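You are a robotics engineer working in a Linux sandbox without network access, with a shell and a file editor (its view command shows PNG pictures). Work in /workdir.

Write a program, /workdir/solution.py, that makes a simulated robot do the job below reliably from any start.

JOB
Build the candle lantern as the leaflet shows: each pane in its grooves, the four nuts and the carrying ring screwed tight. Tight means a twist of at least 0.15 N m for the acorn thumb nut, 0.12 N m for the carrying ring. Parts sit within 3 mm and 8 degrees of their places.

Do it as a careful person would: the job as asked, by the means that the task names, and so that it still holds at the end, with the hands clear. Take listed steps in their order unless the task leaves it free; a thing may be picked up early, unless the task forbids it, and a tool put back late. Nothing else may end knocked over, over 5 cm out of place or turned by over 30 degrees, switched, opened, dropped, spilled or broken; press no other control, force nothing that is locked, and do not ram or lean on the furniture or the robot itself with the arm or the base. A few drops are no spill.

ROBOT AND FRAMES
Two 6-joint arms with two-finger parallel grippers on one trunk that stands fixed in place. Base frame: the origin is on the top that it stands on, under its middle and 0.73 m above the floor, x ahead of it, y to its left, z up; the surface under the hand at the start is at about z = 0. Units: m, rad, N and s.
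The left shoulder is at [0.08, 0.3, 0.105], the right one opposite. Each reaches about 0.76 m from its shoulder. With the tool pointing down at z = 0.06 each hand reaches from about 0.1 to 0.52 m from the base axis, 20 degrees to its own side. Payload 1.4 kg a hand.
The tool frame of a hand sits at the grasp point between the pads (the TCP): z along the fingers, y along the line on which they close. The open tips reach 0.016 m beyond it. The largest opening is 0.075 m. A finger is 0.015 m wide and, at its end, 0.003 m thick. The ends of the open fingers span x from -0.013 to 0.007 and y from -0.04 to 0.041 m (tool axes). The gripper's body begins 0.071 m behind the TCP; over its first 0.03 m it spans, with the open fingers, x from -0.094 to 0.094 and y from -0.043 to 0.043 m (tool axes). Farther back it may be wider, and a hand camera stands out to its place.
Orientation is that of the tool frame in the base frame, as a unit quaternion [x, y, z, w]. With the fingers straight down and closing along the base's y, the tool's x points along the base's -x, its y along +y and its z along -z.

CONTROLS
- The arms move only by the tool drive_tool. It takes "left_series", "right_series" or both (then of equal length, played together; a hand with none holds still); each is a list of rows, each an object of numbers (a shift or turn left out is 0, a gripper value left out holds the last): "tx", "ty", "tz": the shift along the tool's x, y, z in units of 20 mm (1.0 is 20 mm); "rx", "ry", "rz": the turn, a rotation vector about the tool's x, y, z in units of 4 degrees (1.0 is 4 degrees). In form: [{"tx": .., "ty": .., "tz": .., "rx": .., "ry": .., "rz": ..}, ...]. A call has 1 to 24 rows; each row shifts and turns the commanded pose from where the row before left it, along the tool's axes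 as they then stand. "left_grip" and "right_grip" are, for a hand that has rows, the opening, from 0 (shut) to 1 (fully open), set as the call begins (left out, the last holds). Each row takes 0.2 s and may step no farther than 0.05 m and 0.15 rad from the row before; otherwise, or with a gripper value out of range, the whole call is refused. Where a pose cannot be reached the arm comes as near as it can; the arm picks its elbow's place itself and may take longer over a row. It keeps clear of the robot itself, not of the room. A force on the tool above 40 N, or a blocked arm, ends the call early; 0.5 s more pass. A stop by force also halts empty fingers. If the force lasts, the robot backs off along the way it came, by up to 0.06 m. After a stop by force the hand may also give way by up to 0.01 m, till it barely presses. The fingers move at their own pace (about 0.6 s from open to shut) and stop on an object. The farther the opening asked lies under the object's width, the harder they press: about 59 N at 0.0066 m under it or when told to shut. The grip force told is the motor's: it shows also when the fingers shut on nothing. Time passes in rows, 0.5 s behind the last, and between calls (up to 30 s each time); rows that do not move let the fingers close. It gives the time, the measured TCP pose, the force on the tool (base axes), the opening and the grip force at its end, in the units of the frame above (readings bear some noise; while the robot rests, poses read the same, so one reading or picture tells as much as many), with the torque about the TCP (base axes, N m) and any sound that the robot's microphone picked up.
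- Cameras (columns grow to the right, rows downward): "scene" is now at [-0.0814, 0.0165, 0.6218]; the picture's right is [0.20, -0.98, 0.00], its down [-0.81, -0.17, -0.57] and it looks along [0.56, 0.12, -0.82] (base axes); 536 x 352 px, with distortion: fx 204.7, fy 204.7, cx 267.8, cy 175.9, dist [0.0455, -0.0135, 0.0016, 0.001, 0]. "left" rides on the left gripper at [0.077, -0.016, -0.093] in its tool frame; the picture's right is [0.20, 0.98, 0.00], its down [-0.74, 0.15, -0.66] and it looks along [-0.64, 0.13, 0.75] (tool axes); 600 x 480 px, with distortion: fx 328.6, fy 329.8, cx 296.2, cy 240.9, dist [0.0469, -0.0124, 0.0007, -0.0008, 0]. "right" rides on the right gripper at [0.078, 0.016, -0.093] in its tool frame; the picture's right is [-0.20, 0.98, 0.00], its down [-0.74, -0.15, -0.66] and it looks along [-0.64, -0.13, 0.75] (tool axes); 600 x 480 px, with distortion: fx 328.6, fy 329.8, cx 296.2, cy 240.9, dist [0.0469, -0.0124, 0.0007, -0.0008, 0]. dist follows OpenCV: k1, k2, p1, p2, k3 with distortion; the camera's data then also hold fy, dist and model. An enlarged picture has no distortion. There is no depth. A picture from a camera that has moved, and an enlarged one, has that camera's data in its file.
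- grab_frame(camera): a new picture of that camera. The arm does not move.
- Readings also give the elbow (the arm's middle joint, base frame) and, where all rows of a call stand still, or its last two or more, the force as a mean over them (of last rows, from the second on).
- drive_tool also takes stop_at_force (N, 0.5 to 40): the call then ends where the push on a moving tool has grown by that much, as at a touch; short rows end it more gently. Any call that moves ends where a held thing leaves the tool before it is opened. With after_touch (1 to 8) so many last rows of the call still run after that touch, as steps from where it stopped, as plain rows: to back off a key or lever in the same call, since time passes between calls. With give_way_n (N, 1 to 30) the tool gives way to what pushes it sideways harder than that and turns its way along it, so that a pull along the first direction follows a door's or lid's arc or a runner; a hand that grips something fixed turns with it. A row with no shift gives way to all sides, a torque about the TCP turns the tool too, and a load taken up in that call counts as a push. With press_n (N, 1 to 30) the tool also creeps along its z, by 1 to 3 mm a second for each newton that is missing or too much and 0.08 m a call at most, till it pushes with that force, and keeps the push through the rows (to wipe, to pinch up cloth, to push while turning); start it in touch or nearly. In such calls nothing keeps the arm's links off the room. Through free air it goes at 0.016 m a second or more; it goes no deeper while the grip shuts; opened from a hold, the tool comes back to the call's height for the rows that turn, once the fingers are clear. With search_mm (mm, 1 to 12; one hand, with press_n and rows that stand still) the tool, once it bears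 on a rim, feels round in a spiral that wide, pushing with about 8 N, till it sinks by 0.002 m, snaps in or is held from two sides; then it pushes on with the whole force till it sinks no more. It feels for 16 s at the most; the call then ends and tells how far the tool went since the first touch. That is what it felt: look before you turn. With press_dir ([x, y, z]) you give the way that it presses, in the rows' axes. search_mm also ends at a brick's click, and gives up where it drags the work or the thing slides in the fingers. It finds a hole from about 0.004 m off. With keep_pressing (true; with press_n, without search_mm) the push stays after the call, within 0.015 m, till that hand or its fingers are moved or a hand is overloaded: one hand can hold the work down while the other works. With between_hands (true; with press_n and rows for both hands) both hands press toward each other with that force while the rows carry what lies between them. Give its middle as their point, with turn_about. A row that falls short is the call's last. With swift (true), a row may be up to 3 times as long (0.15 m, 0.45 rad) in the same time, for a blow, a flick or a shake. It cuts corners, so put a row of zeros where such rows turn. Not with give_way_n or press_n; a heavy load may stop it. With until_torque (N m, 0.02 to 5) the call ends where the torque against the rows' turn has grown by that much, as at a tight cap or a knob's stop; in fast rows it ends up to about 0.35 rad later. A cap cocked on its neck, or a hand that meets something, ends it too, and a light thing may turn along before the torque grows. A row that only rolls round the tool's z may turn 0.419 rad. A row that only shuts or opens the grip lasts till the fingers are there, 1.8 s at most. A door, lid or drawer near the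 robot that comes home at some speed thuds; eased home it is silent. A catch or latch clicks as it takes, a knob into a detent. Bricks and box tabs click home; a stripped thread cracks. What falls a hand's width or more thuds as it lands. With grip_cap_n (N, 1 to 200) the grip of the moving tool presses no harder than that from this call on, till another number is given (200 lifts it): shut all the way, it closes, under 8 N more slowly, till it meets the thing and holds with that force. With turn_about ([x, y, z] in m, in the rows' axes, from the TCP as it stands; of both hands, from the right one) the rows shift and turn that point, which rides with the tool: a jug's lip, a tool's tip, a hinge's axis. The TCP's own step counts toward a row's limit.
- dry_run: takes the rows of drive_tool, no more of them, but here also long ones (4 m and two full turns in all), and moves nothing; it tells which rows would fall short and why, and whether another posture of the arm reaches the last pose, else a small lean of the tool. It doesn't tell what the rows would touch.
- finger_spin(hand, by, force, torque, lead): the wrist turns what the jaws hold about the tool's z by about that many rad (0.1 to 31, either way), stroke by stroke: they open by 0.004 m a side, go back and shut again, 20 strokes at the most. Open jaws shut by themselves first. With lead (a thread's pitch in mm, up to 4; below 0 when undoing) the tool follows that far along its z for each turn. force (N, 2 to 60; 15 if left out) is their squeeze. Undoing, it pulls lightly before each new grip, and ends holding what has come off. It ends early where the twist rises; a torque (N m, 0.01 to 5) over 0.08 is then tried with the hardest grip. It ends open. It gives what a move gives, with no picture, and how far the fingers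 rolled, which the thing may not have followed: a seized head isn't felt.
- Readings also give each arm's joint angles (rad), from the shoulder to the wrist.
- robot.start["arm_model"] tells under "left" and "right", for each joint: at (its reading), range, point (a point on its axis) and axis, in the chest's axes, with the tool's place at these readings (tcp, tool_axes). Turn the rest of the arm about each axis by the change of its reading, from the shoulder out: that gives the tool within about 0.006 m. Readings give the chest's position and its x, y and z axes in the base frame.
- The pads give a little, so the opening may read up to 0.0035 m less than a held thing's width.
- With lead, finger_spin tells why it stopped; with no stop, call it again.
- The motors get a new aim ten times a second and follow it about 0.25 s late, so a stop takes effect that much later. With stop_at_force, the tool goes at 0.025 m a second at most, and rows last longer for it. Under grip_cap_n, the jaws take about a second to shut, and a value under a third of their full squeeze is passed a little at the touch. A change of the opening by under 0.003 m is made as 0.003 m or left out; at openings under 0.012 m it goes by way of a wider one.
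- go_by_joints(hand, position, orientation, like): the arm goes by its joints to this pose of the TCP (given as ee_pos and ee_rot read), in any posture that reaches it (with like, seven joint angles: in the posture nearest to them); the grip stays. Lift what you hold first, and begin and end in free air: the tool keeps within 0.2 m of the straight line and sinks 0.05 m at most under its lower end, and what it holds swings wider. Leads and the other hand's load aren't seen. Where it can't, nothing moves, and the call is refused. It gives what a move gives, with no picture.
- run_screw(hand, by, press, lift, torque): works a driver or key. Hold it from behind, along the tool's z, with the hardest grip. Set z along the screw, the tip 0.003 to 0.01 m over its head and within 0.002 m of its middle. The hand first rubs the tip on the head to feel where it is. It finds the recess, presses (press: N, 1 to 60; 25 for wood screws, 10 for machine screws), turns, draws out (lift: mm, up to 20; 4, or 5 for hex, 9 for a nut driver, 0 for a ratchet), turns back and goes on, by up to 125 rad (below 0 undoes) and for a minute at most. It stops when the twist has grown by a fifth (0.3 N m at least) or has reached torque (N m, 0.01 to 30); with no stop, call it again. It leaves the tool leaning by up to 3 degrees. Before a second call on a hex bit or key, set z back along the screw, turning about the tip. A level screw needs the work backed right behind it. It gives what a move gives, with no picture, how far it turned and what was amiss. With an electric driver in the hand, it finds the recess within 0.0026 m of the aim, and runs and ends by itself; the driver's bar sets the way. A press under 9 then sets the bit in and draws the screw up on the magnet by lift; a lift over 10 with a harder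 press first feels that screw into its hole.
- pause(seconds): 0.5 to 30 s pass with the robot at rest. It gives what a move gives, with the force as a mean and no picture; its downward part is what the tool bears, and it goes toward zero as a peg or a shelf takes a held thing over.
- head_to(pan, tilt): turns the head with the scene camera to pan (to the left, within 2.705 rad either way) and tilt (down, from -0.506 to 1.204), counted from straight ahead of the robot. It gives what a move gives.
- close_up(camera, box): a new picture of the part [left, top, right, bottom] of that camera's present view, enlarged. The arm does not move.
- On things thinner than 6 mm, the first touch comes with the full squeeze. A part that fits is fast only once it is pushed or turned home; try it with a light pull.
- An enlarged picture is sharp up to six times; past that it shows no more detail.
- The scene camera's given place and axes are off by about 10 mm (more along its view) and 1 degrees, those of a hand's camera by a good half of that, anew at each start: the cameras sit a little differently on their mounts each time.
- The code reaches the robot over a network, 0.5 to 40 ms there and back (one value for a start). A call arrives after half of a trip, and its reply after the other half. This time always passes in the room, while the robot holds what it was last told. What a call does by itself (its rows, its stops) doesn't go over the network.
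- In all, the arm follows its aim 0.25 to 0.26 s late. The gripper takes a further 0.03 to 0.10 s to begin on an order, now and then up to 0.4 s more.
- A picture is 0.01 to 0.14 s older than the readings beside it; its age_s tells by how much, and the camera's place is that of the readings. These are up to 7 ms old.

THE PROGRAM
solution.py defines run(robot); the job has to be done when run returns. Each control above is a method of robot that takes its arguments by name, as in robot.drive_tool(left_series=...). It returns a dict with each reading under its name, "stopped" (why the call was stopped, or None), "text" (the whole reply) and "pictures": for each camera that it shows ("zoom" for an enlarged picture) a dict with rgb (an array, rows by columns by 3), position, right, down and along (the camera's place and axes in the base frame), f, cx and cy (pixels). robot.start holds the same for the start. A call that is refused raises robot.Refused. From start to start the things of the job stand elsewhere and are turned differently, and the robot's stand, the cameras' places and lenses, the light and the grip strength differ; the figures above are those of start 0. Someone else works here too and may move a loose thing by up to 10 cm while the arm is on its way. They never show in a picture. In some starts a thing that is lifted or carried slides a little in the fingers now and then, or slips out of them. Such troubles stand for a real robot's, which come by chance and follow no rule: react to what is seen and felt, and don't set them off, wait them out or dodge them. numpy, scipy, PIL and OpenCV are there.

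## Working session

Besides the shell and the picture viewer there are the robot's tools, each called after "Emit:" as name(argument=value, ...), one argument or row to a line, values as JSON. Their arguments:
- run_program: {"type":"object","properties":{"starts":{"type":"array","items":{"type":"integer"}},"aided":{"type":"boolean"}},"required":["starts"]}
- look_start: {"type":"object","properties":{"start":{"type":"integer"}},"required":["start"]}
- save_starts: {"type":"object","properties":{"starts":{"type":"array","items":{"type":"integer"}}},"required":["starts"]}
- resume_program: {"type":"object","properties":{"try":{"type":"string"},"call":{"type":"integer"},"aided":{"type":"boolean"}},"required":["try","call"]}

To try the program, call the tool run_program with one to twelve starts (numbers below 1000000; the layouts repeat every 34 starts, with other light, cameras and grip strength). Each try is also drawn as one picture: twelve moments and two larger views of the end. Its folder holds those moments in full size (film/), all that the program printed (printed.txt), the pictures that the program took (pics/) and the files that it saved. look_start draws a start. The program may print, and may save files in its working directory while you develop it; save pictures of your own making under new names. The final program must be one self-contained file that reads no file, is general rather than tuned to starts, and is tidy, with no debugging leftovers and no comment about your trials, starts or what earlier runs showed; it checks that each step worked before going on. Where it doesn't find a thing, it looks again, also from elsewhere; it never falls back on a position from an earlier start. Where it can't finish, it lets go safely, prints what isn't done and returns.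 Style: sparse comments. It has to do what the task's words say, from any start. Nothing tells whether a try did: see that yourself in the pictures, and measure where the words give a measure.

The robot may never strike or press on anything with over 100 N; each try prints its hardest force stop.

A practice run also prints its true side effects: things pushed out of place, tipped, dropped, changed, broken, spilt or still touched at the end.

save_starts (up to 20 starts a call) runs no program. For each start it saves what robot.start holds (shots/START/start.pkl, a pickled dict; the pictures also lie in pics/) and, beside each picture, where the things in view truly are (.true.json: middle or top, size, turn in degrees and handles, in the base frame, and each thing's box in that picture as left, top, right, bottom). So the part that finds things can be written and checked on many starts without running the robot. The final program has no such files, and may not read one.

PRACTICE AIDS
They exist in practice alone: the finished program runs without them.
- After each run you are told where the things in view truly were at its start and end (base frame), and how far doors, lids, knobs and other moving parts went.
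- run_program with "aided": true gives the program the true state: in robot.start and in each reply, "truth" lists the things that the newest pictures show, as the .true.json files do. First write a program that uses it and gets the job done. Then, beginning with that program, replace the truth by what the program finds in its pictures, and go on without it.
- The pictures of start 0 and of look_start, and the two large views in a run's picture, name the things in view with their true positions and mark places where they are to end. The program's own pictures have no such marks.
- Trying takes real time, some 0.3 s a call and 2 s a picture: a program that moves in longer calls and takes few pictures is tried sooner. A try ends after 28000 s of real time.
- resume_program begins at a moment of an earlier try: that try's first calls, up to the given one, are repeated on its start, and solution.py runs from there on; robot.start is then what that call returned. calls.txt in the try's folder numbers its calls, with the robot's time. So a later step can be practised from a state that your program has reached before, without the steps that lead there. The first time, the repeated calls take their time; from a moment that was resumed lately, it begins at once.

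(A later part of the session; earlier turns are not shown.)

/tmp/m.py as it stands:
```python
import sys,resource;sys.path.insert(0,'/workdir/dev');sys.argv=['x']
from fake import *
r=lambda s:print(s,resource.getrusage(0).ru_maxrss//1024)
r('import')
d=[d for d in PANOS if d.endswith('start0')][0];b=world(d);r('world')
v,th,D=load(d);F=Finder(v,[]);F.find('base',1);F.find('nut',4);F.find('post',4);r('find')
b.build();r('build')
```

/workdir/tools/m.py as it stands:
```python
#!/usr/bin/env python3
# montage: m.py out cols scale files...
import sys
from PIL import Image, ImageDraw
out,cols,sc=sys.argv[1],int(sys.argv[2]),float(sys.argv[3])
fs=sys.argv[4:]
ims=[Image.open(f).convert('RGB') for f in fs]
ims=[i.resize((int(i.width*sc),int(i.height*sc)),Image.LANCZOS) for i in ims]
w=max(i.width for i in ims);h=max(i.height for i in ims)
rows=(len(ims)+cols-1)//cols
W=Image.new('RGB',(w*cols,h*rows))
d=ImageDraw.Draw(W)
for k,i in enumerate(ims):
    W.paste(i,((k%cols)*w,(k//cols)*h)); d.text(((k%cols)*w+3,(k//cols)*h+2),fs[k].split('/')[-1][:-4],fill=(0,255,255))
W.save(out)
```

Emit:
run_program(
  starts=[116,117,118,119,120,121,124,125,128,129,130,133],
  aided=false,
)

```text
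start 116: the program ran to its end; ended at 2715 s after 1389 calls; force stops 0; side effects: none; picture: runs/055_start116/film.png
truly, at the start (base frame, m): lantern base middle [0.157, 0.059, 0.079], turned 175.0 degrees; candle socket middle [0.397, 0.154, 0.018], turned -73.0 degrees; wax candle middle [0.096, 0.173, 0.032], turned 48.0 degrees; grooved corner post middle [0.227, 0.157, 0.01], turned -89.0 degrees; amber pane middle [0.227, -0.388, 0.067], turned -77.0 degrees; grooved corner post middle [0.302, 0.268, 0.01], turned -92.0 degrees; amber pane middle [0.273, -0.378, 0.067], turned -77.0 degrees; grooved corner post middle [0.294, 0.316, 0.01], turned -88.0 degrees; amber pane middle [0.309, -0.37, 0.067], turned -77.0 degrees; grooved corner post middle [0.17, 0.398, 0.01], turned -126.0 degrees; amber pane middle [0.35, -0.361, 0.067], turned -77.0 degrees; lantern roof middle [0.326, -0.007, 0.037], turned 94.0 degrees; acorn thumb nut middle [0.444, -0.022, 0.015], turned -113.0 degrees; acorn thumb nut middle [0.219, -0.045, 0.015], turned -49.0 degrees; acorn thumb nut middle [0.346, -0.224, 0.015], turned 134.0 degrees; acorn thumb nut middle [0.134, -0.192, 0.015], turned -136.0 degrees
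truly, at the end (base frame, m): lantern base middle [0.203, 0.041, 0.079], turned 162.0 degrees; grooved corner post middle [0.169, 0.107, 0.081], turned -18.0 degrees; grooved corner post middle [0.237, -0.025, 0.081], turned 162.0 degrees; amber pane middle [0.188, -0.009, 0.08], turned -18.0 degrees; grooved corner post middle [0.137, 0.007, 0.081], turned -18.0 degrees; amber pane middle [0.22, 0.09, 0.08], turned -18.0 degrees; grooved corner post middle [0.269, 0.075, 0.081], turned -108.0 degrees; amber pane middle [0.153, 0.058, 0.08], turned 72.0 degrees; lantern roof middle [0.203, 0.041, 0.179], turned 72.0 degrees; acorn thumb nut middle [0.169, 0.106, 0.16], turned 170.0 degrees; acorn thumb nut middle [0.236, -0.024, 0.16], turned 159.0 degrees; acorn thumb nut middle [0.137, 0.007, 0.16], turned -166.0 degrees; acorn thumb nut middle [0.268, 0.075, 0.16], turned -64.0 degrees; carrying ring middle [0.203, 0.041, 0.234], turned 14.0 degrees

start 117: the program ran to its end; ended at 2621 s after 1338 calls; force stops 0; side effects: none; picture: runs/055_start117/film.png
truly, at the start (base frame, m): lantern base middle [0.175, 0.083, 0.079], turned -61.0 degrees; candle socket middle [0.36, -0.229, 0.018], turned -143.0 degrees; wax candle middle [0.265, -0.204, 0.032], turned 172.0 degrees; grooved corner post middle [0.419, 0.035, 0.01], turned -65.0 degrees; amber pane middle [0.204, -0.408, 0.067], turned -116.0 degrees; grooved corner post middle [0.452, 0.161, 0.01], turned -93.0 degrees; amber pane middle [0.246, -0.428, 0.067], turned -116.0 degrees; grooved corner post middle [0.375, 0.217, 0.01], turned -98.0 degrees; amber pane middle [0.279, -0.444, 0.067], turned -116.0 degrees; grooved corner post middle [0.296, 0.31, 0.01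], turned -119.0 degrees; amber pane middle [0.317, -0.462, 0.067], turned -116.0 degrees; lantern roof middle [0.435, -0.09, 0.037], turned -95.0 degrees; acorn thumb nut middle [0.45, -0.246, 0.015], turned -167.0 degrees; acorn thumb nut middle [0.265, -0.121, 0.015], turned 137.0 degrees; acorn thumb nut middle [0.384, -0.31, 0.015], turned -135.0 degrees; acorn thumb nut middle [0.34, -0.561, 0.015], turned -86.0 degrees
truly, at the end (base frame, m): lantern base middle [0.232, 0.063, 0.079], turned -57.0 degrees; grooved corner post middle [0.16, 0.078, 0.081], turned 33.0 degrees; amber pane middle [0.189, 0.034, 0.08], turned 123.0 degrees; grooved corner post middle [0.218, -0.01, 0.081], turned 124.0 degrees; amber pane middle [0.203, 0.107, 0.08], turned 34.0 degrees; grooved corner post middle [0.247, 0.136, 0.081], turned -57.0 degrees; lantern roof middle [0.233, 0.063, 0.179], turned -147.0 degrees; acorn thumb nut middle [0.247, 0.135, 0.16], turned -38.0 degrees; acorn thumb nut middle [0.218, -0.009, 0.16], turned 86.0 degrees; acorn thumb nut middle [0.16, 0.078, 0.16], turned 7.0 degrees; acorn thumb nut middle [0.304, 0.048, 0.16], turned -42.0 degrees; carrying ring middle [0.233, 0.063, 0.234], turned -174.0 degrees

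start 118: the program ran to its end; ended at 2520 s after 1282 calls; force stops 0; side effects: none; picture: runs/055_start118/film.png
truly, at the start (base frame, m): lantern base middle [0.173, -0.044, 0.079], turned 14.0 degrees; candle socket middle [-0.002, 0.136, 0.018], turned -110.0 degrees; wax candle middle [0.424, 0.226, 0.032], turned -146.0 degrees; grooved corner post middle [0.178, 0.19, 0.01], turned -65.0 degrees; amber pane middle [0.312, -0.159, 0.067], turned -76.0 degrees; grooved corner post middle [0.186, 0.312, 0.01], turned -81.0 degrees; amber pane middle [0.358, -0.147, 0.067], turned -76.0 degrees; grooved corner post middle [0.247, 0.359, 0.01], turned -90.0 degrees; amber pane middle [0.394, -0.139, 0.067], turned -76.0 degrees; grooved corner post middle [0.312, 0.411, 0.01], turned -83.0 degrees; amber pane middle [0.435, -0.129, 0.067], turned -76.0 degrees; lantern roof middle [0.373, 0.092, 0.037], turned 79.0 degrees; acorn thumb nut middle [0.037, -0.112, 0.015], turned 71.0 degrees; acorn thumb nut middle [0.063, -0.056, 0.015], turned -85.0 degrees; acorn thumb nut middle [-0.035, -0.17, 0.015], turned 107.0 degrees; acorn thumb nut middle [0.087, 0.073, 0.015], turned -120.0 degrees
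truly, at the end (base frame, m): lantern base middle [0.194, -0.037, 0.079], turned 30.0 degrees; grooved corner post middle [0.213, 0.035, 0.081], turned -62.0 degrees; grooved corner post middle [0.174, -0.108, 0.081], turned 30.0 degrees; amber pane middle [0.168, 0.009, 0.08], turned -150.0 degrees; grooved corner post middle [0.123, -0.017, 0.081], turned -60.0 degrees; amber pane middle [0.149, -0.063, 0.08], turned -61.0 degrees; lantern roof middle [0.193, -0.038, 0.179], turned 30.0 degrees; acorn thumb nut middle [0.123, -0.018, 0.16], turned 124.0 degrees; acorn thumb nut middle [0.174, -0.108, 0.16], turned 177.0 degrees; acorn thumb nut middle [0.213, 0.034, 0.16], turned 127.0 degrees; acorn thumb nut middle [0.265, -0.056, 0.16], turned -115.0 degrees; carrying ring middle [0.193, -0.038, 0.234], turned 136.0 degrees

start 119: the program ran to its end; ended at 2453 s after 1238 calls; force stops 0; side effects: none; picture: runs/055_start119/film.png
truly, at the start (base frame, m): lantern base middle [0.144, -0.077, 0.079], turned -86.0 degrees; candle socket middle [0.14, -0.212, 0.018], turned -85.0 degrees; wax candle middle [0.336, -0.361, 0.032], turned -150.0 degrees; grooved corner post middle [0.305, 0.053, 0.01], turned -88.0 degrees; amber pane middle [0.385, -0.481, 0.067], turned -95.0 degrees; grooved corner post middle [0.466, 0.051, 0.01], turned -86.0 degrees; amber pane middle [0.432, -0.486, 0.067], turned -95.0 degrees; grooved corner post middle [0.424, 0.13, 0.01], turned -95.0 degrees; amber pane middle [0.468, -0.489, 0.067], turned -95.0 degrees; grooved corner post middle [0.285, 0.251, 0.01], turned -87.0 degrees; amber pane middle [0.51, -0.493, 0.067], turned -95.0 degrees; lantern roof middle [0.349, -0.145, 0.037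], turned -90.0 degrees; acorn thumb nut middle [0.276, -0.347, 0.015], turned 70.0 degrees; acorn thumb nut middle [0.152, -0.565, 0.015], turned 59.0 degrees; acorn thumb nut middle [0.445, -0.052, 0.015], turned 171.0 degrees; acorn thumb nut middle [0.552, -0.319, 0.015], turned -179.0 degrees
truly, at the end (base frame, m): lantern base middle [0.197, -0.039, 0.079], turned -136.0 degrees; grooved corner post middle [0.122, -0.037, 0.081], turned -46.0 degrees; grooved corner post middle [0.195, -0.113, 0.081], turned 133.0 degrees; amber pane middle [0.161, 0.0, 0.08], turned 43.0 degrees; grooved corner post middle [0.199, 0.035, 0.081], turned -136.0 degrees; amber pane middle [0.16, -0.075, 0.08], turned -46.0 degrees; lantern roof middle [0.196, -0.04, 0.179], turned -46.0 degrees; acorn thumb nut middle [0.195, -0.112, 0.16], turned 71.0 degrees; acorn thumb nut middle [0.123, -0.037, 0.16], turned -88.0 degrees; acorn thumb nut middle [0.199, 0.035, 0.16], turned -165.0 degrees; acorn thumb nut middle [0.27, -0.041, 0.16], turned -86.0 degrees; carrying ring middle [0.196, -0.04, 0.234], turned 48.0 degrees

start 120: the program ran to its end; ended at 2406 s after 1261 calls; force stops 0; side effects: none; picture: runs/055_start120/film.png
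truly, at the start (base frame, m): lantern base middle [0.286, 0.096, 0.079], turned 151.0 degrees; candle socket middle [0.127, 0.105, 0.018], turned -180.0 degrees; wax candle middle [0.434, 0.428, 0.032], turned 37.0 degrees; grooved corner post middle [0.463, 0.245, 0.01], turned -93.0 degrees; amber pane middle [0.331, -0.262, 0.067], turned -96.0 degrees; grooved corner post middle [0.276, 0.255, 0.01], turned -76.0 degrees; amber pane middle [0.378, -0.266, 0.067], turned -96.0 degrees; grooved corner post middle [0.474, 0.309, 0.01], turned -113.0 degrees; amber pane middle [0.414, -0.27, 0.067], turned -96.0 degrees; grooved corner post middle [0.286, 0.396, 0.01], turned -108.0 degrees; amber pane middle [0.456, -0.274, 0.067], turned -96.0 degrees; lantern roof middle [0.474, 0.126, 0.037], turned 81.0 degrees; acorn thumb nut middle [0.198, -0.055, 0.015], turned 76.0 degrees; acorn thumb nut middle [0.475, -0.069, 0.015], turned -117.0 degrees; acorn thumb nut middle [0.352, -0.051, 0.015], turned 109.0 degrees; acorn thumb nut middle [0.252, -0.13, 0.015], turned -101.0 degrees
truly, at the end (base frame, m): lantern base middle [0.287, 0.097, 0.079], turned 150.0 degrees; amber pane middle [0.243, 0.123, 0.08], turned -120.0 degrees; grooved corner post middle [0.306, 0.025, 0.081], turned 149.0 degrees; grooved corner post middle [0.269, 0.168, 0.081], turned -120.0 degrees; amber pane middle [0.262, 0.051, 0.08], turned -30.0 degrees; grooved corner post middle [0.216, 0.078, 0.081], turned -30.0 degrees; lantern roof middle [0.287, 0.096, 0.179], turned 150.0 degrees; acorn thumb nut middle [0.216, 0.078, 0.16], turned 101.0 degrees; acorn thumb nut middle [0.358, 0.115, 0.16], turned -101.0 degrees; acorn thumb nut middle [0.269, 0.168, 0.16], turned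 72.0 degrees; acorn thumb nut middle [0.306, 0.025, 0.16], turned -54.0 degrees; carrying ring middle [0.287, 0.096, 0.234], turned -90.0 degrees

start 121: the program ran to its end; ended at 2183 s after 1109 calls; force stops 0; side effects: none; picture: runs/055_start121/film.png
truly, at the start (base frame, m): lantern base middle [0.291, -0.089, 0.079], turned 80.0 degrees; candle socket middle [0.499, 0.185, 0.018], turned 179.0 degrees; wax candle middle [0.356, 0.181, 0.032], turned 73.0 degrees; grooved corner post middle [0.253, 0.105, 0.01], turned -85.0 degrees; amber pane middle [0.249, -0.438, 0.067], turned -75.0 degrees; grooved corner post middle [0.233, 0.194, 0.01], turned -70.0 degrees; amber pane middle [0.295, -0.426, 0.067], turned -75.0 degrees; grooved corner post middle [0.339, 0.266, 0.01], turned -84.0 degrees; amber pane middle [0.33, -0.416, 0.067], turned -75.0 degrees; grooved corner post middle [0.263, 0.345, 0.01], turned -76.0 degrees; amber pane middle [0.371, -0.405, 0.067], turned -75.0 degrees; lantern roof middle [0.468, -0.12, 0.037], turned -101.0 degrees; acorn thumb nut middle [0.246, -0.232, 0.015], turned -4.0 degrees; acorn thumb nut middle [0.444, -0.259, 0.015], turned -135.0 degrees; acorn thumb nut middle [0.186, -0.318, 0.015], turned -20.0 degrees; acorn thumb nut middle [0.333, -0.23, 0.015], turned -124.0 degrees
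truly, at the end (base frame, m): lantern base middle [0.291, -0.089, 0.079], turned 80.0 degrees; grooved corner post middle [0.23, -0.131, 0.081], turned -10.0 degrees; amber pane middle [0.24, -0.078, 0.08], turned 79.0 degrees; grooved corner post middle [0.249, -0.028, 0.081], turned -10.0 degrees; grooved corner post middle [0.352, -0.047, 0.081], turned -101.0 degrees; amber pane middle [0.283, -0.14, 0.08], turned -10.0 degrees; grooved corner post middle [0.333, -0.15, 0.081], turned 170.0 degrees; amber pane middle [0.343, -0.098, 0.08], turned 80.0 degrees; lantern roof middle [0.291, -0.088, 0.18], turned -101.0 degrees; acorn thumb nut middle [0.351, -0.047, 0.16], turned -40.0 degrees; acorn thumb nut middle [0.23, -0.131, 0.16], turned -11.0 degrees; acorn thumb nut middle [0.333, -0.15, 0.16], turned -60.0 degrees; acorn thumb nut middle [0.249, -0.028, 0.16], turned -72.0 degrees; carrying ring middle [0.291, -0.088, 0.234], turned 154.0 degrees

start 124: the program ran to its end; ended at 2333 s after 1208 calls; force stops 0; side effects: none; picture: runs/055_start124/film.png
truly, at the start (base frame, m): lantern base middle [0.312, -0.138, 0.079], turned -91.0 degrees; candle socket middle [0.108, 0.053, 0.018], turned -112.0 degrees; wax candle middle [0.091, -0.146, 0.032], turned 18.0 degrees; grooved corner post middle [0.295, 0.064, 0.01], turned -90.0 degrees; amber pane middle [0.177, -0.496, 0.067], turned -57.0 degrees; grooved corner post middle [0.221, 0.127, 0.01], turned -91.0 degrees; amber pane middle [0.217, -0.471, 0.067], turned -57.0 degrees; grooved corner post middle [0.478, 0.115, 0.01], turned -58.0 degrees; amber pane middle [0.248, -0.451, 0.067], turned -57.0 degrees; grooved corner post middle [0.44, 0.245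, 0.01], turned -65.0 degrees; lantern roof middle [0.477, -0.027, 0.037], turned -9.0 degrees; acorn thumb nut middle [0.275, -0.017, 0.015], turned 4.0 degrees; acorn thumb nut middle [0.381, -0.243, 0.015], turned 116.0 degrees; acorn thumb nut middle [0.195, -0.281, 0.015], turned -150.0 degrees; acorn thumb nut middle [0.485, -0.215, 0.015], turned -74.0 degrees; carrying ring middle [0.288, -0.251, 0.029], turned 56.0 degrees
truly, at the end (base frame, m): lantern base middle [0.317, -0.122, 0.079], turned -78.0 degrees; grooved corner post middle [0.256, -0.082, 0.081], turned -77.0 degrees; grooved corner post middle [0.277, -0.184, 0.081], turned 103.0 degrees; amber pane middle [0.266, -0.133, 0.08], turned 102.0 degrees; grooved corner post middle [0.358, -0.06, 0.081], turned -79.0 degrees; amber pane middle [0.306, -0.071, 0.08], turned 12.0 degrees; lantern roof middle [0.318, -0.122, 0.179], turned 12.0 degrees; acorn thumb nut middle [0.256, -0.082, 0.16], turned -82.0 degrees; acorn thumb nut middle [0.379, -0.162, 0.16], turned 132.0 degrees; acorn thumb nut middle [0.358, -0.061, 0.16], turned -104.0 degrees; acorn thumb nut middle [0.277, -0.184, 0.16], turned 21.0 degrees; carrying ring middle [0.318, -0.122, 0.234], turned 62.0 degrees

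start 125: the program ran to its end; ended at 2381 s after 1172 calls; force stops 0; side effects: none; picture: runs/055_start125/film.png
truly, at the start (base frame, m): lantern base middle [0.306, -0.071, 0.079], turned -86.0 degrees; candle socket middle [0.527, 0.102, 0.018], turned -113.0 degrees; wax candle middle [0.273, -0.261, 0.032], turned -115.0 degrees; grooved corner post middle [0.297, 0.082, 0.01], turned -105.0 degrees; grooved corner post middle [0.376, 0.181, 0.01], turned -55.0 degrees; amber pane middle [0.363, -0.404, 0.067], turned -66.0 degrees; grooved corner post middle [0.211, 0.174, 0.01], turned -56.0 degrees; amber pane middle [0.397, -0.389, 0.067], turned -66.0 degrees; grooved corner post middle [0.337, 0.303, 0.01], turned -63.0 degrees; amber pane middle [0.435, -0.372, 0.067], turned -66.0 degrees; lantern roof middle [0.463, -0.065, 0.037], turned -94.0 degrees; acorn thumb nut middle [0.177, 0.012, 0.015], turned 157.0 degrees; acorn thumb nut middle [0.247, -0.195, 0.015], turned -145.0 degrees; acorn thumb nut middle [0.154, -0.25, 0.015], turned -17.0 degrees; acorn thumb nut middle [0.194, -0.117, 0.015], turned -31.0 degrees; carrying ring middle [0.394, -0.208, 0.029], turned -14.0 degrees
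truly, at the end (base frame, m): lantern base middle [0.312, -0.073, 0.079], turned -88.0 degrees; amber pane middle [0.26, -0.074, 0.08], turned 92.0 degrees; grooved corner post middle [0.258, -0.022, 0.081], turned 1.0 degrees; grooved corner post middle [0.261, -0.126, 0.081], turned 92.0 degrees; lantern roof middle [0.311, -0.073, 0.179], turned -88.0 degrees; acorn thumb nut middle [0.362, -0.019, 0.16], turned -135.0 degrees; acorn thumb nut middle [0.261, -0.126, 0.16], turned -180.0 degrees; acorn thumb nut middle [0.365, -0.123, 0.16], turned 50.0 degrees; acorn thumb nut middle [0.258, -0.022, 0.16], turned -102.0 degrees; carrying ring middle [0.311, -0.073, 0.234], turned 61.0 degrees

start 128: the program ran to its end; ended at 2446 s after 1253 calls; force stops 0; side effects: none; picture: runs/055_start128/film.png
truly, at the start (base frame, m): lantern base middle [0.256, -0.053, 0.079], turned 165.0 degrees; candle socket middle [0.15, 0.096, 0.018], turned -52.0 degrees; wax candle middle [0.19, 0.376, 0.032], turned -61.0 degrees; grooved corner post middle [0.361, 0.119, 0.01], turned -76.0 degrees; amber pane middle [0.263, -0.419, 0.067], turned -77.0 degrees; grooved corner post middle [0.472, 0.195, 0.01], turned -109.0 degrees; amber pane middle [0.309, -0.409, 0.067], turned -77.0 degrees; grooved corner post middle [0.24, 0.221, 0.01], turned -80.0 degrees; amber pane middle [0.345, -0.401, 0.067], turned -77.0 degrees; grooved corner post middle [0.229, 0.304, 0.01], turned -89.0 degrees; amber pane middle [0.386, -0.392, 0.067], turned -77.0 degrees; lantern roof middle [0.455, -0.024, 0.037], turned -126.0 degrees; acorn thumb nut middle [0.39, -0.225, 0.015], turned 5.0 degrees; acorn thumb nut middle [0.393, -0.164, 0.015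], turned -133.0 degrees; acorn thumb nut middle [0.477, -0.309, 0.015], turned 163.0 degrees; acorn thumb nut middle [0.443, -0.17, 0.015], turned -64.0 degrees
truly, at the end (base frame, m): lantern base middle [0.256, -0.053, 0.079], turned 165.0 degrees; grooved corner post middle [0.219, 0.011, 0.081], turned -14.0 degrees; amber pane middle [0.206, -0.039, 0.08], turned 76.0 degrees; grooved corner post middle [0.192, -0.09, 0.081], turned -15.0 degrees; lantern roof middle [0.257, -0.054, 0.179], turned -105.0 degrees; acorn thumb nut middle [0.293, -0.116, 0.16], turned 66.0 degrees; acorn thumb nut middle [0.193, -0.09, 0.16], turned -159.0 degrees; acorn thumb nut middle [0.32, -0.015, 0.16], turned -87.0 degrees; acorn thumb nut middle [0.219, 0.011, 0.16], turned 40.0 degrees; carrying ring middle [0.257, -0.054, 0.234], turned -98.0 degrees

start 129: the program ran to its end; ended at 2685 s after 1379 calls; force stops 0; side effects: none; picture: runs/055_start129/film.png
truly, at the start (base frame, m): lantern base middle [0.083, 0.12, 0.079], turned -64.0 degrees; candle socket middle [0.676, 0.304, 0.018], turned 45.0 degrees; wax candle middle [0.36, -0.087, 0.032], turned 164.0 degrees; grooved corner post middle [0.462, 0.294, 0.01], turned -121.0 degrees; amber pane middle [0.176, 0.026, 0.067], turned -146.0 degrees; grooved corner post middle [0.6, 0.215, 0.01], turned -134.0 degrees; amber pane middle [0.202, -0.013, 0.067], turned -146.0 degrees; grooved corner post middle [0.537, 0.358, 0.01], turned -108.0 degrees; amber pane middle [0.223, -0.044, 0.067], turned -146.0 degrees; grooved corner post middle [0.656, 0.465, 0.01], turned -162.0 degrees; amber pane middle [0.246, -0.078, 0.067], turned -146.0 degrees; lantern roof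 middle [0.519, 0.079, 0.037], turned 38.0 degrees; acorn thumb nut middle [0.309, -0.14, 0.015], turned 124.0 degrees; acorn thumb nut middle [0.282, 0.063, 0.015], turned 61.0 degrees; acorn thumb nut middle [0.531, 0.225, 0.015], turned 41.0 degrees; acorn thumb nut middle [0.29, 0.243, 0.015], turned 128.0 degrees
truly, at the end (base frame, m): lantern base middle [0.325, 0.144, 0.079], turned -127.0 degrees; grooved corner post middle [0.336, 0.071, 0.081], turned 54.0 degrees; grooved corner post middle [0.314, 0.217, 0.081], turned -126.0 degrees; amber pane middle [0.283, 0.175, 0.08], turned -127.0 degrees; grooved corner post middle [0.252, 0.133, 0.081], turned 53.0 degrees; amber pane middle [0.294, 0.103, 0.08], turned -37.0 degrees; lantern roof middle [0.325, 0.142, 0.179], turned -37.0 degrees; acorn thumb nut middle [0.252, 0.133, 0.16], turned 82.0 degrees; acorn thumb nut middle [0.335, 0.071, 0.16], turned 67.0 degrees; acorn thumb nut middle [0.314, 0.216, 0.16], turned 104.0 degrees; acorn thumb nut middle [0.398, 0.154, 0.16], turned 100.0 degrees; carrying ring middle [0.325, 0.142, 0.234], turned 174.0 degrees; spanner middle [-0.445, -0.679, 0.004], turned -41.0 degrees; upper cheek middle [-0.481, -0.834, 0.006], turned -135.0 degrees; pulley block leaflet middle [-0.34, -1.031, 0.133], turned -135.0 degrees; hook block middle [-0.587, -0.794, 0.026], turned -135.0 degrees

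start 130: the program ran to its end; ended at 2606 s after 1346 calls; force stops 1, the hardest at 40 N; side effects: none; picture: runs/055_start130/film.png
truly, at the start (base frame, m): lantern base middle [0.298, 0.003, 0.079], turned -91.0 degrees; candle socket middle [0.224, 0.145, 0.018], turned -57.0 degrees; wax candle middle [0.468, 0.131, 0.032], turned 38.0 degrees; grooved corner post middle [0.272, 0.232, 0.01], turned -67.0 degrees; amber pane middle [0.19, -0.304, 0.024], turned -92.0 degrees; grooved corner post middle [0.338, 0.316, 0.01], turned -85.0 degrees; amber pane middle [0.269, -0.299, 0.067], turned -83.0 degrees; grooved corner post middle [0.389, 0.359, 0.01], turned -93.0 degrees; amber pane middle [0.32, -0.294, 0.067], turned -83.0 degrees; grooved corner post middle [0.261, 0.44, 0.01], turned -117.0 degrees; amber pane middle [0.354, -0.287, 0.067], turned -83.0 degrees; lantern roof middle [0.511, -0.1, 0.037], turned -73.0 degrees; acorn thumb nut middle [0.288, -0.148, 0.015], turned -179.0 degrees; acorn thumb nut middle [0.124, -0.021, 0.015], turned 150.0 degrees; acorn thumb nut middle [0.397, -0.006, 0.015], turned -38.0 degrees; acorn thumb nut middle [0.398, 0.125, 0.015], turned 34.0 degrees
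truly, at the end (base frame, m): lantern base middle [0.298, 0.003, 0.079], turned -91.0 degrees; grooved corner post middle [0.247, 0.056, 0.081], turned -3.0 degrees; amber pane middle [0.3, 0.056, 0.08], turned -1.0 degrees; grooved corner post middle [0.245, -0.048, 0.081], turned 0.0 degrees; amber pane middle [0.246, 0.003, 0.08], turned -91.0 degrees; grooved corner post middle [0.352, 0.055, 0.081], turned 179.0 degrees; lantern roof middle [0.298, 0.003, 0.179], turned -91.0 degrees; acorn thumb nut middle [0.245, -0.048, 0.16], turned -117.0 degrees; acorn thumb nut middle [0.349, -0.049, 0.16], turned 101.0 degrees; acorn thumb nut middle [0.247, 0.056, 0.16], turned 136.0 degrees; acorn thumb nut middle [0.351, 0.055, 0.16], turned 72.0 degrees; carrying ring middle [0.298, 0.003, 0.234], turned 2.0 degrees

start 133: the program ran to its end; ended at 2594 s after 1327 calls; force stops 0; side effects: none; picture: runs/055_start133/film.png
truly, at the start (base frame, m): lantern base middle [0.157, -0.12, 0.079], turned -86.0 degrees; candle socket middle [0.159, 0.039, 0.018], turned 151.0 degrees; wax candle middle [0.142, 0.302, 0.032], turned -106.0 degrees; grooved corner post middle [0.313, 0.251, 0.01], turned -78.0 degrees; amber pane middle [0.411, -0.188, 0.067], turned -91.0 degrees; grooved corner post middle [0.324, 0.318, 0.01], turned -95.0 degrees; amber pane middle [0.459, -0.189, 0.067], turned -91.0 degrees; grooved corner post middle [0.333, 0.369, 0.01], turned -92.0 degrees; amber pane middle [0.495, -0.19, 0.067], turned -91.0 degrees; grooved corner post middle [0.278, 0.462, 0.01], turned -94.0 degrees; amber pane middle [0.537, -0.191, 0.067], turned -91.0 degrees; lantern roof middle [0.462, 0.087, 0.037], turned -90.0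 degrees; acorn thumb nut middle [0.38, -0.295, 0.015], turned -156.0 degrees; acorn thumb nut middle [0.291, 0.17, 0.015], turned -178.0 degrees; acorn thumb nut middle [0.31, 0.121, 0.015], turned -82.0 degrees; acorn thumb nut middle [0.277, -0.105, 0.015], turned -59.0 degrees
truly, at the end (base frame, m): lantern base middle [0.239, -0.088, 0.079], turned -33.0 degrees; grooved corner post middle [0.254, -0.16, 0.081], turned 146.0 degrees; amber pane middle [0.197, -0.059, 0.08], turned -123.0 degrees; grooved corner post middle [0.225, -0.015, 0.081], turned -34.0 degrees; grooved corner post middle [0.167, -0.103, 0.081], turned -33.0 degrees; lantern roof middle [0.239, -0.088, 0.179], turned -124.0 degrees; acorn thumb nut middle [0.255, -0.16, 0.16], turned -158.0 degrees; acorn thumb nut middle [0.224, -0.016, 0.16], turned -131.0 degrees; acorn thumb nut middle [0.168, -0.103, 0.16], turned -144.0 degrees; acorn thumb nut middle [0.311, -0.073, 0.16], turned -47.0 degrees; carrying ring middle [0.239, -0.088, 0.234], turned -33.0 degrees
```

```bash
cd /workdir && for d in runs/055_start*; do echo "== $d: $(wc -c < $d/printed.txt) bytes printed: $(head -c 400 $d/printed.txt)"; ls $d | tr '\n' ' '; echo; done; ls runs/055_start130/film; cmp final.py solution.py && echo same
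```

```text
== runs/055_start116: 0 bytes printed: 
calls.txt film film.png pics printed.txt solution.py 
== runs/055_start117: 0 bytes printed: 
calls.txt film film.png pics printed.txt solution.py 
== runs/055_start118: 0 bytes printed: 
calls.txt film film.png pics printed.txt solution.py 
== runs/055_start119: 0 bytes printed: 
calls.txt film film.png pics printed.txt solution.py 
== runs/055_start120: 0 bytes printed: 
calls.txt film film.png pics printed.txt solution.py 
== runs/055_start121: 0 bytes printed: 
calls.txt film film.png pics printed.txt solution.py 
== runs/055_start124: 0 bytes printed: 
calls.txt film film.png pics printed.txt solution.py 
== runs/055_start125: 0 bytes printed: 
calls.txt film film.png pics printed.txt solution.py 
== runs/055_start128: 0 bytes printed: 
calls.txt film film.png pics printed.txt solution.py 
== runs/055_start129: 0 bytes printed: 
calls.txt film film.png pics printed.txt solution.py 
== runs/055_start130: 0 bytes printed: 
calls.txt film film.png pics printed.txt solution.py 
== runs/055_start133: 0 bytes printed: 
calls.txt film film.png pics printed.txt solution.py 
00_0s.png
01_52s.png
02_148s.png
03_232s.png
04_455s.png
05_666s.png
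06_887s.png
07_1094s.png
08_1502s.png
09_1862s.png
10_2418s.png
11_2606s.png
same
```

View /workdir/runs/055_start130/film.png

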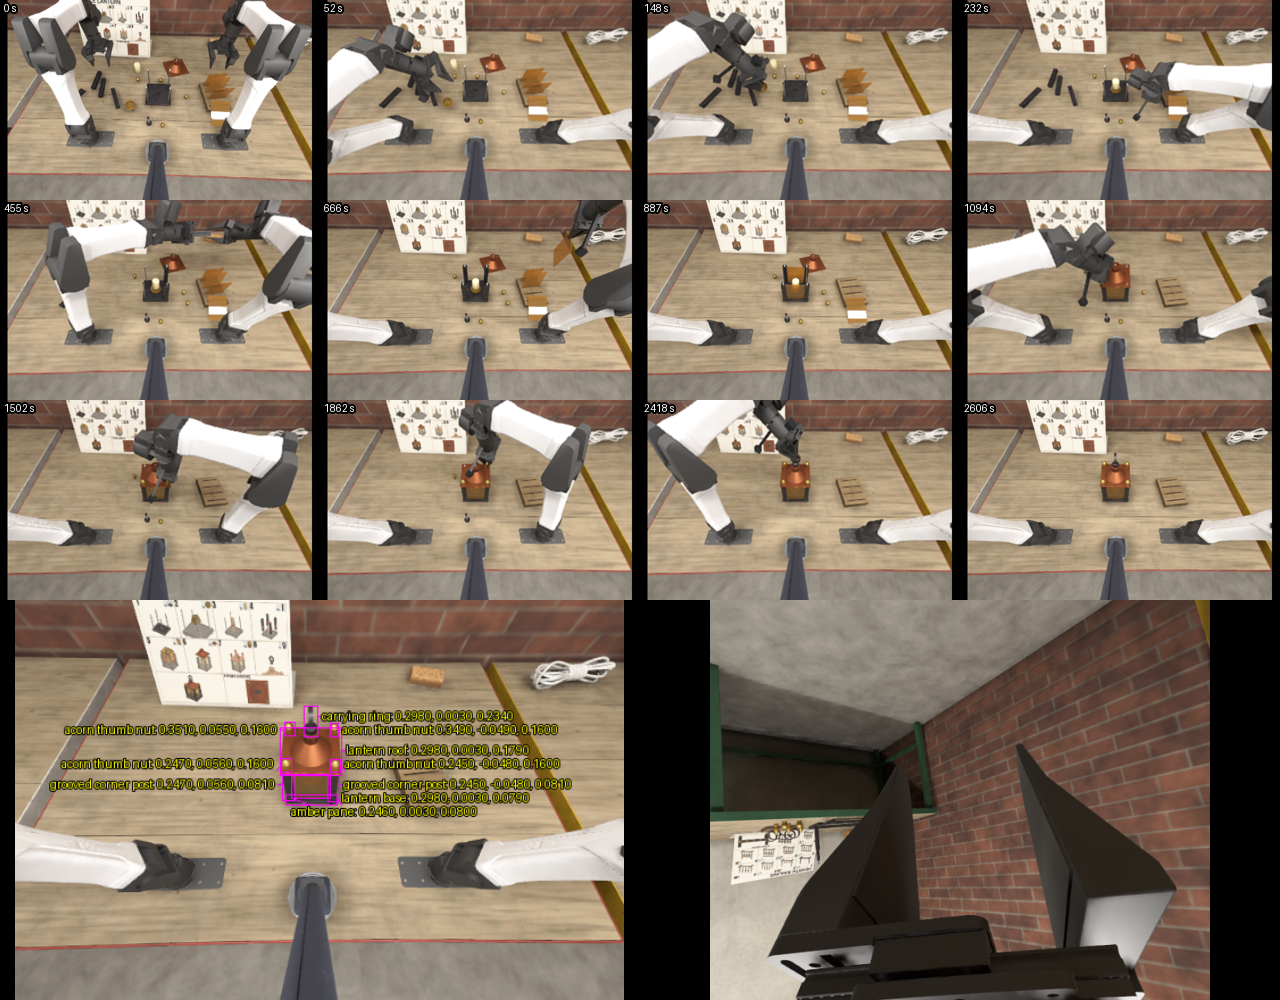

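```bash
cd /workdir && python3 tools/m.py /tmp/ends.png 4 0.8 $(for d in runs/055_start*; do ls $d/film/11_*.png; done); head -c 1500 runs/055_start130/calls.txt; echo; grep -n -i -E "stop|slip|thud|drop|left the|leave" runs/055_start130/calls.txt | cut -c1-260 | head -30; for d in runs/055_start*; do echo "$d thud $(grep -c -i thud $d/calls.txt) slip $(grep -c -i -E 'slip|leaves|left the' $d/calls.txt) refused $(grep -c -i refus $d/calls.txt)"; done; sed -n '2320,2428p' solution.py
```

```text
1 5.3 s drive_tool
2 7.7 s drive_tool
3 13.1 s drive_tool
4 15.5 s drive_tool
5 16.5 s head_to
6 16.5 s grab_frame
7 16.7 s grab_frame
8 16.8 s close_up
9 16.9 s close_up
10 16.9 s close_up
11 17.0 s close_up
12 17.0 s close_up
13 17.1 s close_up
14 33.1 s close_up
15 33.2 s close_up
16 39.6 s drive_tool
17 41.5 s drive_tool
18 41.6 s close_up
19 44.8 s drive_tool
20 44.8 s close_up
21 49.5 s drive_tool
22 49.5 s close_up
23 52.0 s drive_tool
24 52.0 s close_up
25 56.8 s drive_tool
26 56.9 s close_up
27 58.9 s drive_tool
28 58.9 s close_up
29 63.7 s drive_tool
30 63.7 s close_up
31 67.1 s drive_tool
32 67.1 s close_up
33 71.4 s drive_tool
34 71.4 s close_up
35 76.8 s drive_tool
36 79.7 s drive_tool
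37 79.8 s close_up
38 79.9 s close_up
39 87.0 s drive_tool
40 88.4 s drive_tool
41 88.4 s close_up
42 92.0 s drive_tool
43 92.0 s close_up
44 96.5 s drive_tool
45 96.6 s close_up
46 100.0 s drive_tool
47 100.0 s close_up
48 102.5 s drive_tool
49 102.6 s close_up
50 105.6 s drive_tool
51 105.6 s close_up
52 107.9 s drive_tool
53 107.9 s close_up
54 111.5 s drive_tool
55 111.5 s close_up
56 114.1 s drive_tool
57 114.1 s close_up
58 119.8 s drive_tool
59 121.7 s drive_tool
60 121.7 s close_up
61 121.8 s close_up
62 121.9 s grab_frame
63 122.0 s close_up
64 122.0 s close_up
65 122.1 s close_up
66 122.1 s close_up
67 122.2 s close_up
68 122.2 s close_up
69 138.6 s drive_tool
70 140.6 s drive_tool
71 140.6 s close_up
72 141.8 s drive_tool
73 141.8 s close_up
74 143.2 s drive_tool
75 143.
runs/055_start116 thud 0 slip 0 refused 0
runs/055_start117 thud 0 slip 0 refused 0
runs/055_start118 thud 0 slip 0 refused 0
runs/055_start119 thud 0 slip 0 refused 0
runs/055_start120 thud 0 slip 0 refused 0
runs/055_start121 thud 0 slip 0 refused 0
runs/055_start124 thud 0 slip 0 refused 0
runs/055_start125 thud 0 slip 0 refused 0
runs/055_start128 thud 0 slip 0 refused 0
runs/055_start129 thud 0 slip 0 refused 0
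runs/055_start130 thud 0 slip 0 refused 0
runs/055_start133 thud 0 slip 0 refused 0
# -------------------------------------------------------- screwing parts on

THREADS, PITCH = {"nut": 0.006, "ring": 0.0044}, 0.001
# The twist that ends a firm stroke and that stroke's length; a twist that friction alone never gives.
FIRM, SURE_TWIST = {"nut": (0.3, 35 * DEG), "ring": (0.2, 22 * DEG)}, 0.36
FIRST_TURN = turn(Z, -degrees(0, 60, 30))
STROKE_ANGLES = degrees(0, 355, 5)
# The grips for turning, an opening that clears the part all round, and the angle after which it can be gripped again.
TURNING = {"nut": (pinch([15], degrees(15, 50, 5), 7), 0.032, 1e-3),
           "ring": (hoop_pinch(degrees(40, 70, 5)), 0.058, PI / 2)}


def longest_run(good):
    """First index and length of the longest run of true values around a circle."""
    lengths = np.cumprod([np.roll(good, -k) for k in range(len(good))], 0).sum(0)
    return lengths.argmax(), lengths.max()


class Strokes:
    """Turns a part clockwise with a hand that swings to and fro between two angles about the part's axis."""

    def __init__(self, arm, part, grip, first, last, at):
        self.arm, self.part, self.grip, self.axis = arm, part, grip, part.pose
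        self.first, self.last, self.at = first, last, at
        self.turned = 0
        self.depth = part.T[2, 3] - SEAT_HEIGHT[part.name]

    def swing(self, angle, pace, press=0, **options):
        sunk = min(self.turned / (2 * PI) * PITCH, max(self.depth, 0))
        way = above(self.axis, -sunk - press) @ turn(Z, -np.linspace(self.at, angle, 30)) @ self.grip
        stopped = self.arm.follow(way, pace, **options)
        self.at = angle - wrap(angle + yaw_of(inv(self.axis) @ self.arm.hand.pose @ inv(self.grip)))
        return stopped

    def stroke(self, force, torque, pace, most, press=0):
        """One stroke, aimed lower by the press so that the lantern stays put; tells whether the twist stopped it."""
        _, gap, period = TURNING[self.part.name]
        begin = self.first + (self.turned - self.first) % period
        if self.swing(begin, 1.0):
            raise Trouble(f"the hand cannot turn the {self.part.name}")
        self.arm.grip(0, force)
        gripped = 0.005 < self.arm.gap < gap - 0.006
        if gripped and press:
            self.swing(begin, pace, press)
        stopped = gripped and self.swing(min(self.last, begin + most), pace, press, until_torque=torque)
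        self.turned, twist = self.turned + self.at - begin, self.arm.torque[Z]
        if press:
            self.swing(self.at, pace)
        self.arm.grip(gap)
        if not gripped:
            raise Trouble(f"the fingers missed the {self.part.name}")
        return "torque" in str(stopped) or (press > 0 and twist > SURE_TWIST)

    def run_down(self):
        """Turns lightly until the part is snug, then firmly until well over the twist that it needs stops the hand."""
        for _ in range(80):
            if self.turned > 2 * PI * (self.depth / PITCH + 1.5) or self.stroke(15, 0.1, 1.0, PI):
                break
        torque, length = FIRM[self.part.name]
        return any(self.stroke(59, torque, 0.3, length, 0.005) for _ in range(6))


class Screwer(Fitter):
    """Starts the nuts and the ring on their threads and tightens them."""

    def start_thread(self, arm, seat):
        part = arm.load
        self.park(self.other(arm))
        way = self.hand_for(arm, self.base.pose @ above(seat, -0.002) @ turn(Z, -degrees(0, 60, 5)))
        arm.follow(way, 0.5, until_torque=0.15)
        if self.miss(arm, seat)[0] > 0.003:
            arm.follow(way[::-1], 0.5)
            raise Trouble(f"the {part.name} does not take the thread")
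        self.leave(arm, seat @ turn(Z, yaw_of(inv(self.base.pose @ seat) @ part.pose)))

    def plan_strokes(self, part):
        """The arm, the grip, the two angles of the longest stroke, and the angle at which to come and go."""
        grips, gap, period = TURNING[part.name]
        plans = []
        for arm, grip in itertools.product(self.arms, grips):
            tools = part.pose @ turn(Z, -STROKE_ANGLES) @ grip
            ease = self.ease(arm, above(tools[:, None], np.array([-THREADS[part.name], 0])), gap, [part])
            first, count = longest_run(ease > 0.35)
            angles = STROKE_ANGLES[1] * (first + np.arange(count))
            if count > 1 and angles[-1] - angles[0] > period + 9 * DEG:
                entry = self.ease(arm, stacked(np.roll(tools, -first, 0)[:count], HOVER), gap, [part])
                worth = min(angles[-1] - angles[0], period + 20 * DEG if period > 1 else PI) - 0.3 * np.arccos(-grip[2, 2])
                plans.append((worth * (entry.max() > 0.2), arm, grip, angles[0], angles[-1], angles[entry.argmax()]))
        if not plans or max(plan[0] for plan in plans) <= 0:
            raise Trouble(f"no arm can turn the {part.name}")
        return max(plans, key=first_of)[1:]

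    def tighten(self, part):
        seat = flat(*part.T[:2, 3], yaw_of(part.T), SEAT_HEIGHT[part.name])
        part.T = above(seat, part.T[2, 3] - seat[2, 3])
        arm, grip, first, last, entry = self.plan_strokes(part)
        if not self.approach(arm, part, turn(Z, -entry) @ grip, TURNING[part.name][1]):
            raise Trouble(f"the fingers missed the {part.name}")
        strokes = Strokes(arm, part, grip, first, last, entry)
        try:
            tight = strokes.run_down()
            strokes.swing(entry, 1.0)
        finally:
            part.T = above(part.T, -min(strokes.turned / (2 * PI) * PITCH, strokes.depth)) @ turn(Z, -strokes.turned)
        self.rise(arm, HOVER)
        if not (self.sits(part, seat @ turn(Z, -strokes.turned), 0.003) and tight):
            raise Trouble(f"the {part.name} does not go tight")
```

View /tmp/ends.png

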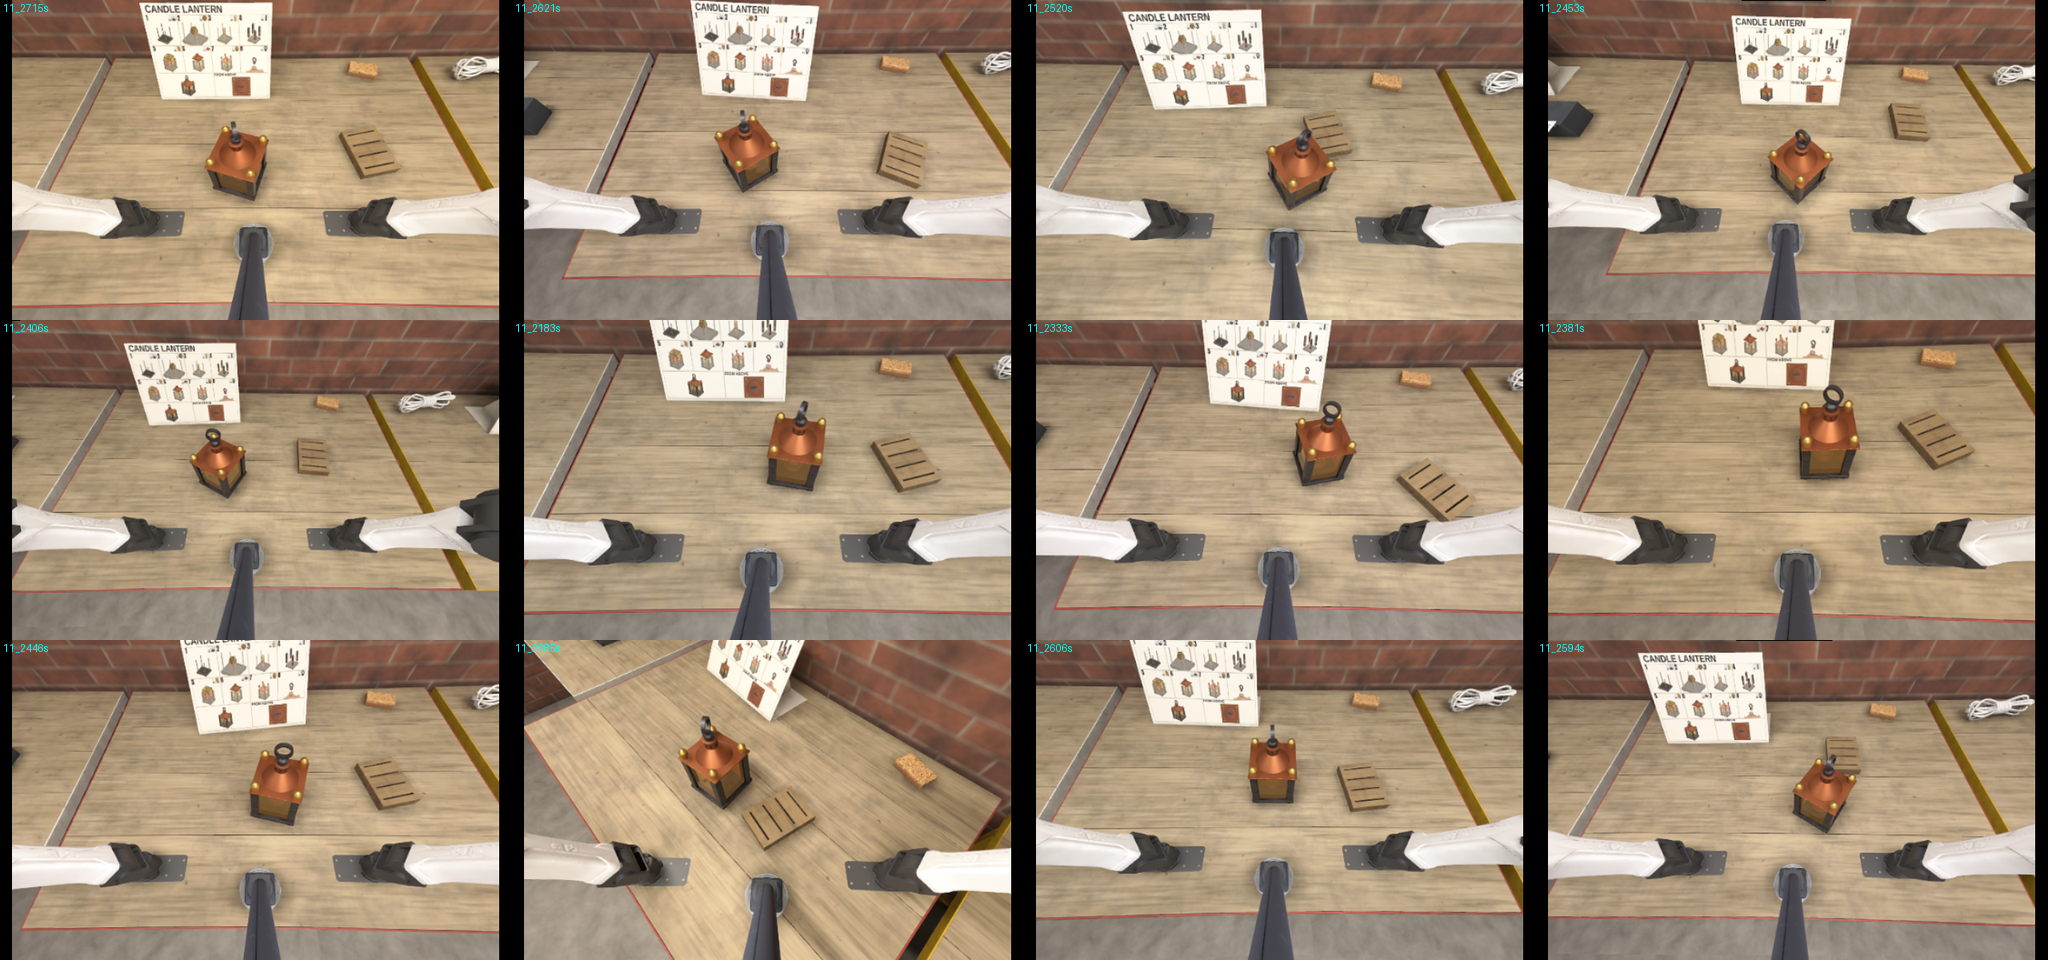

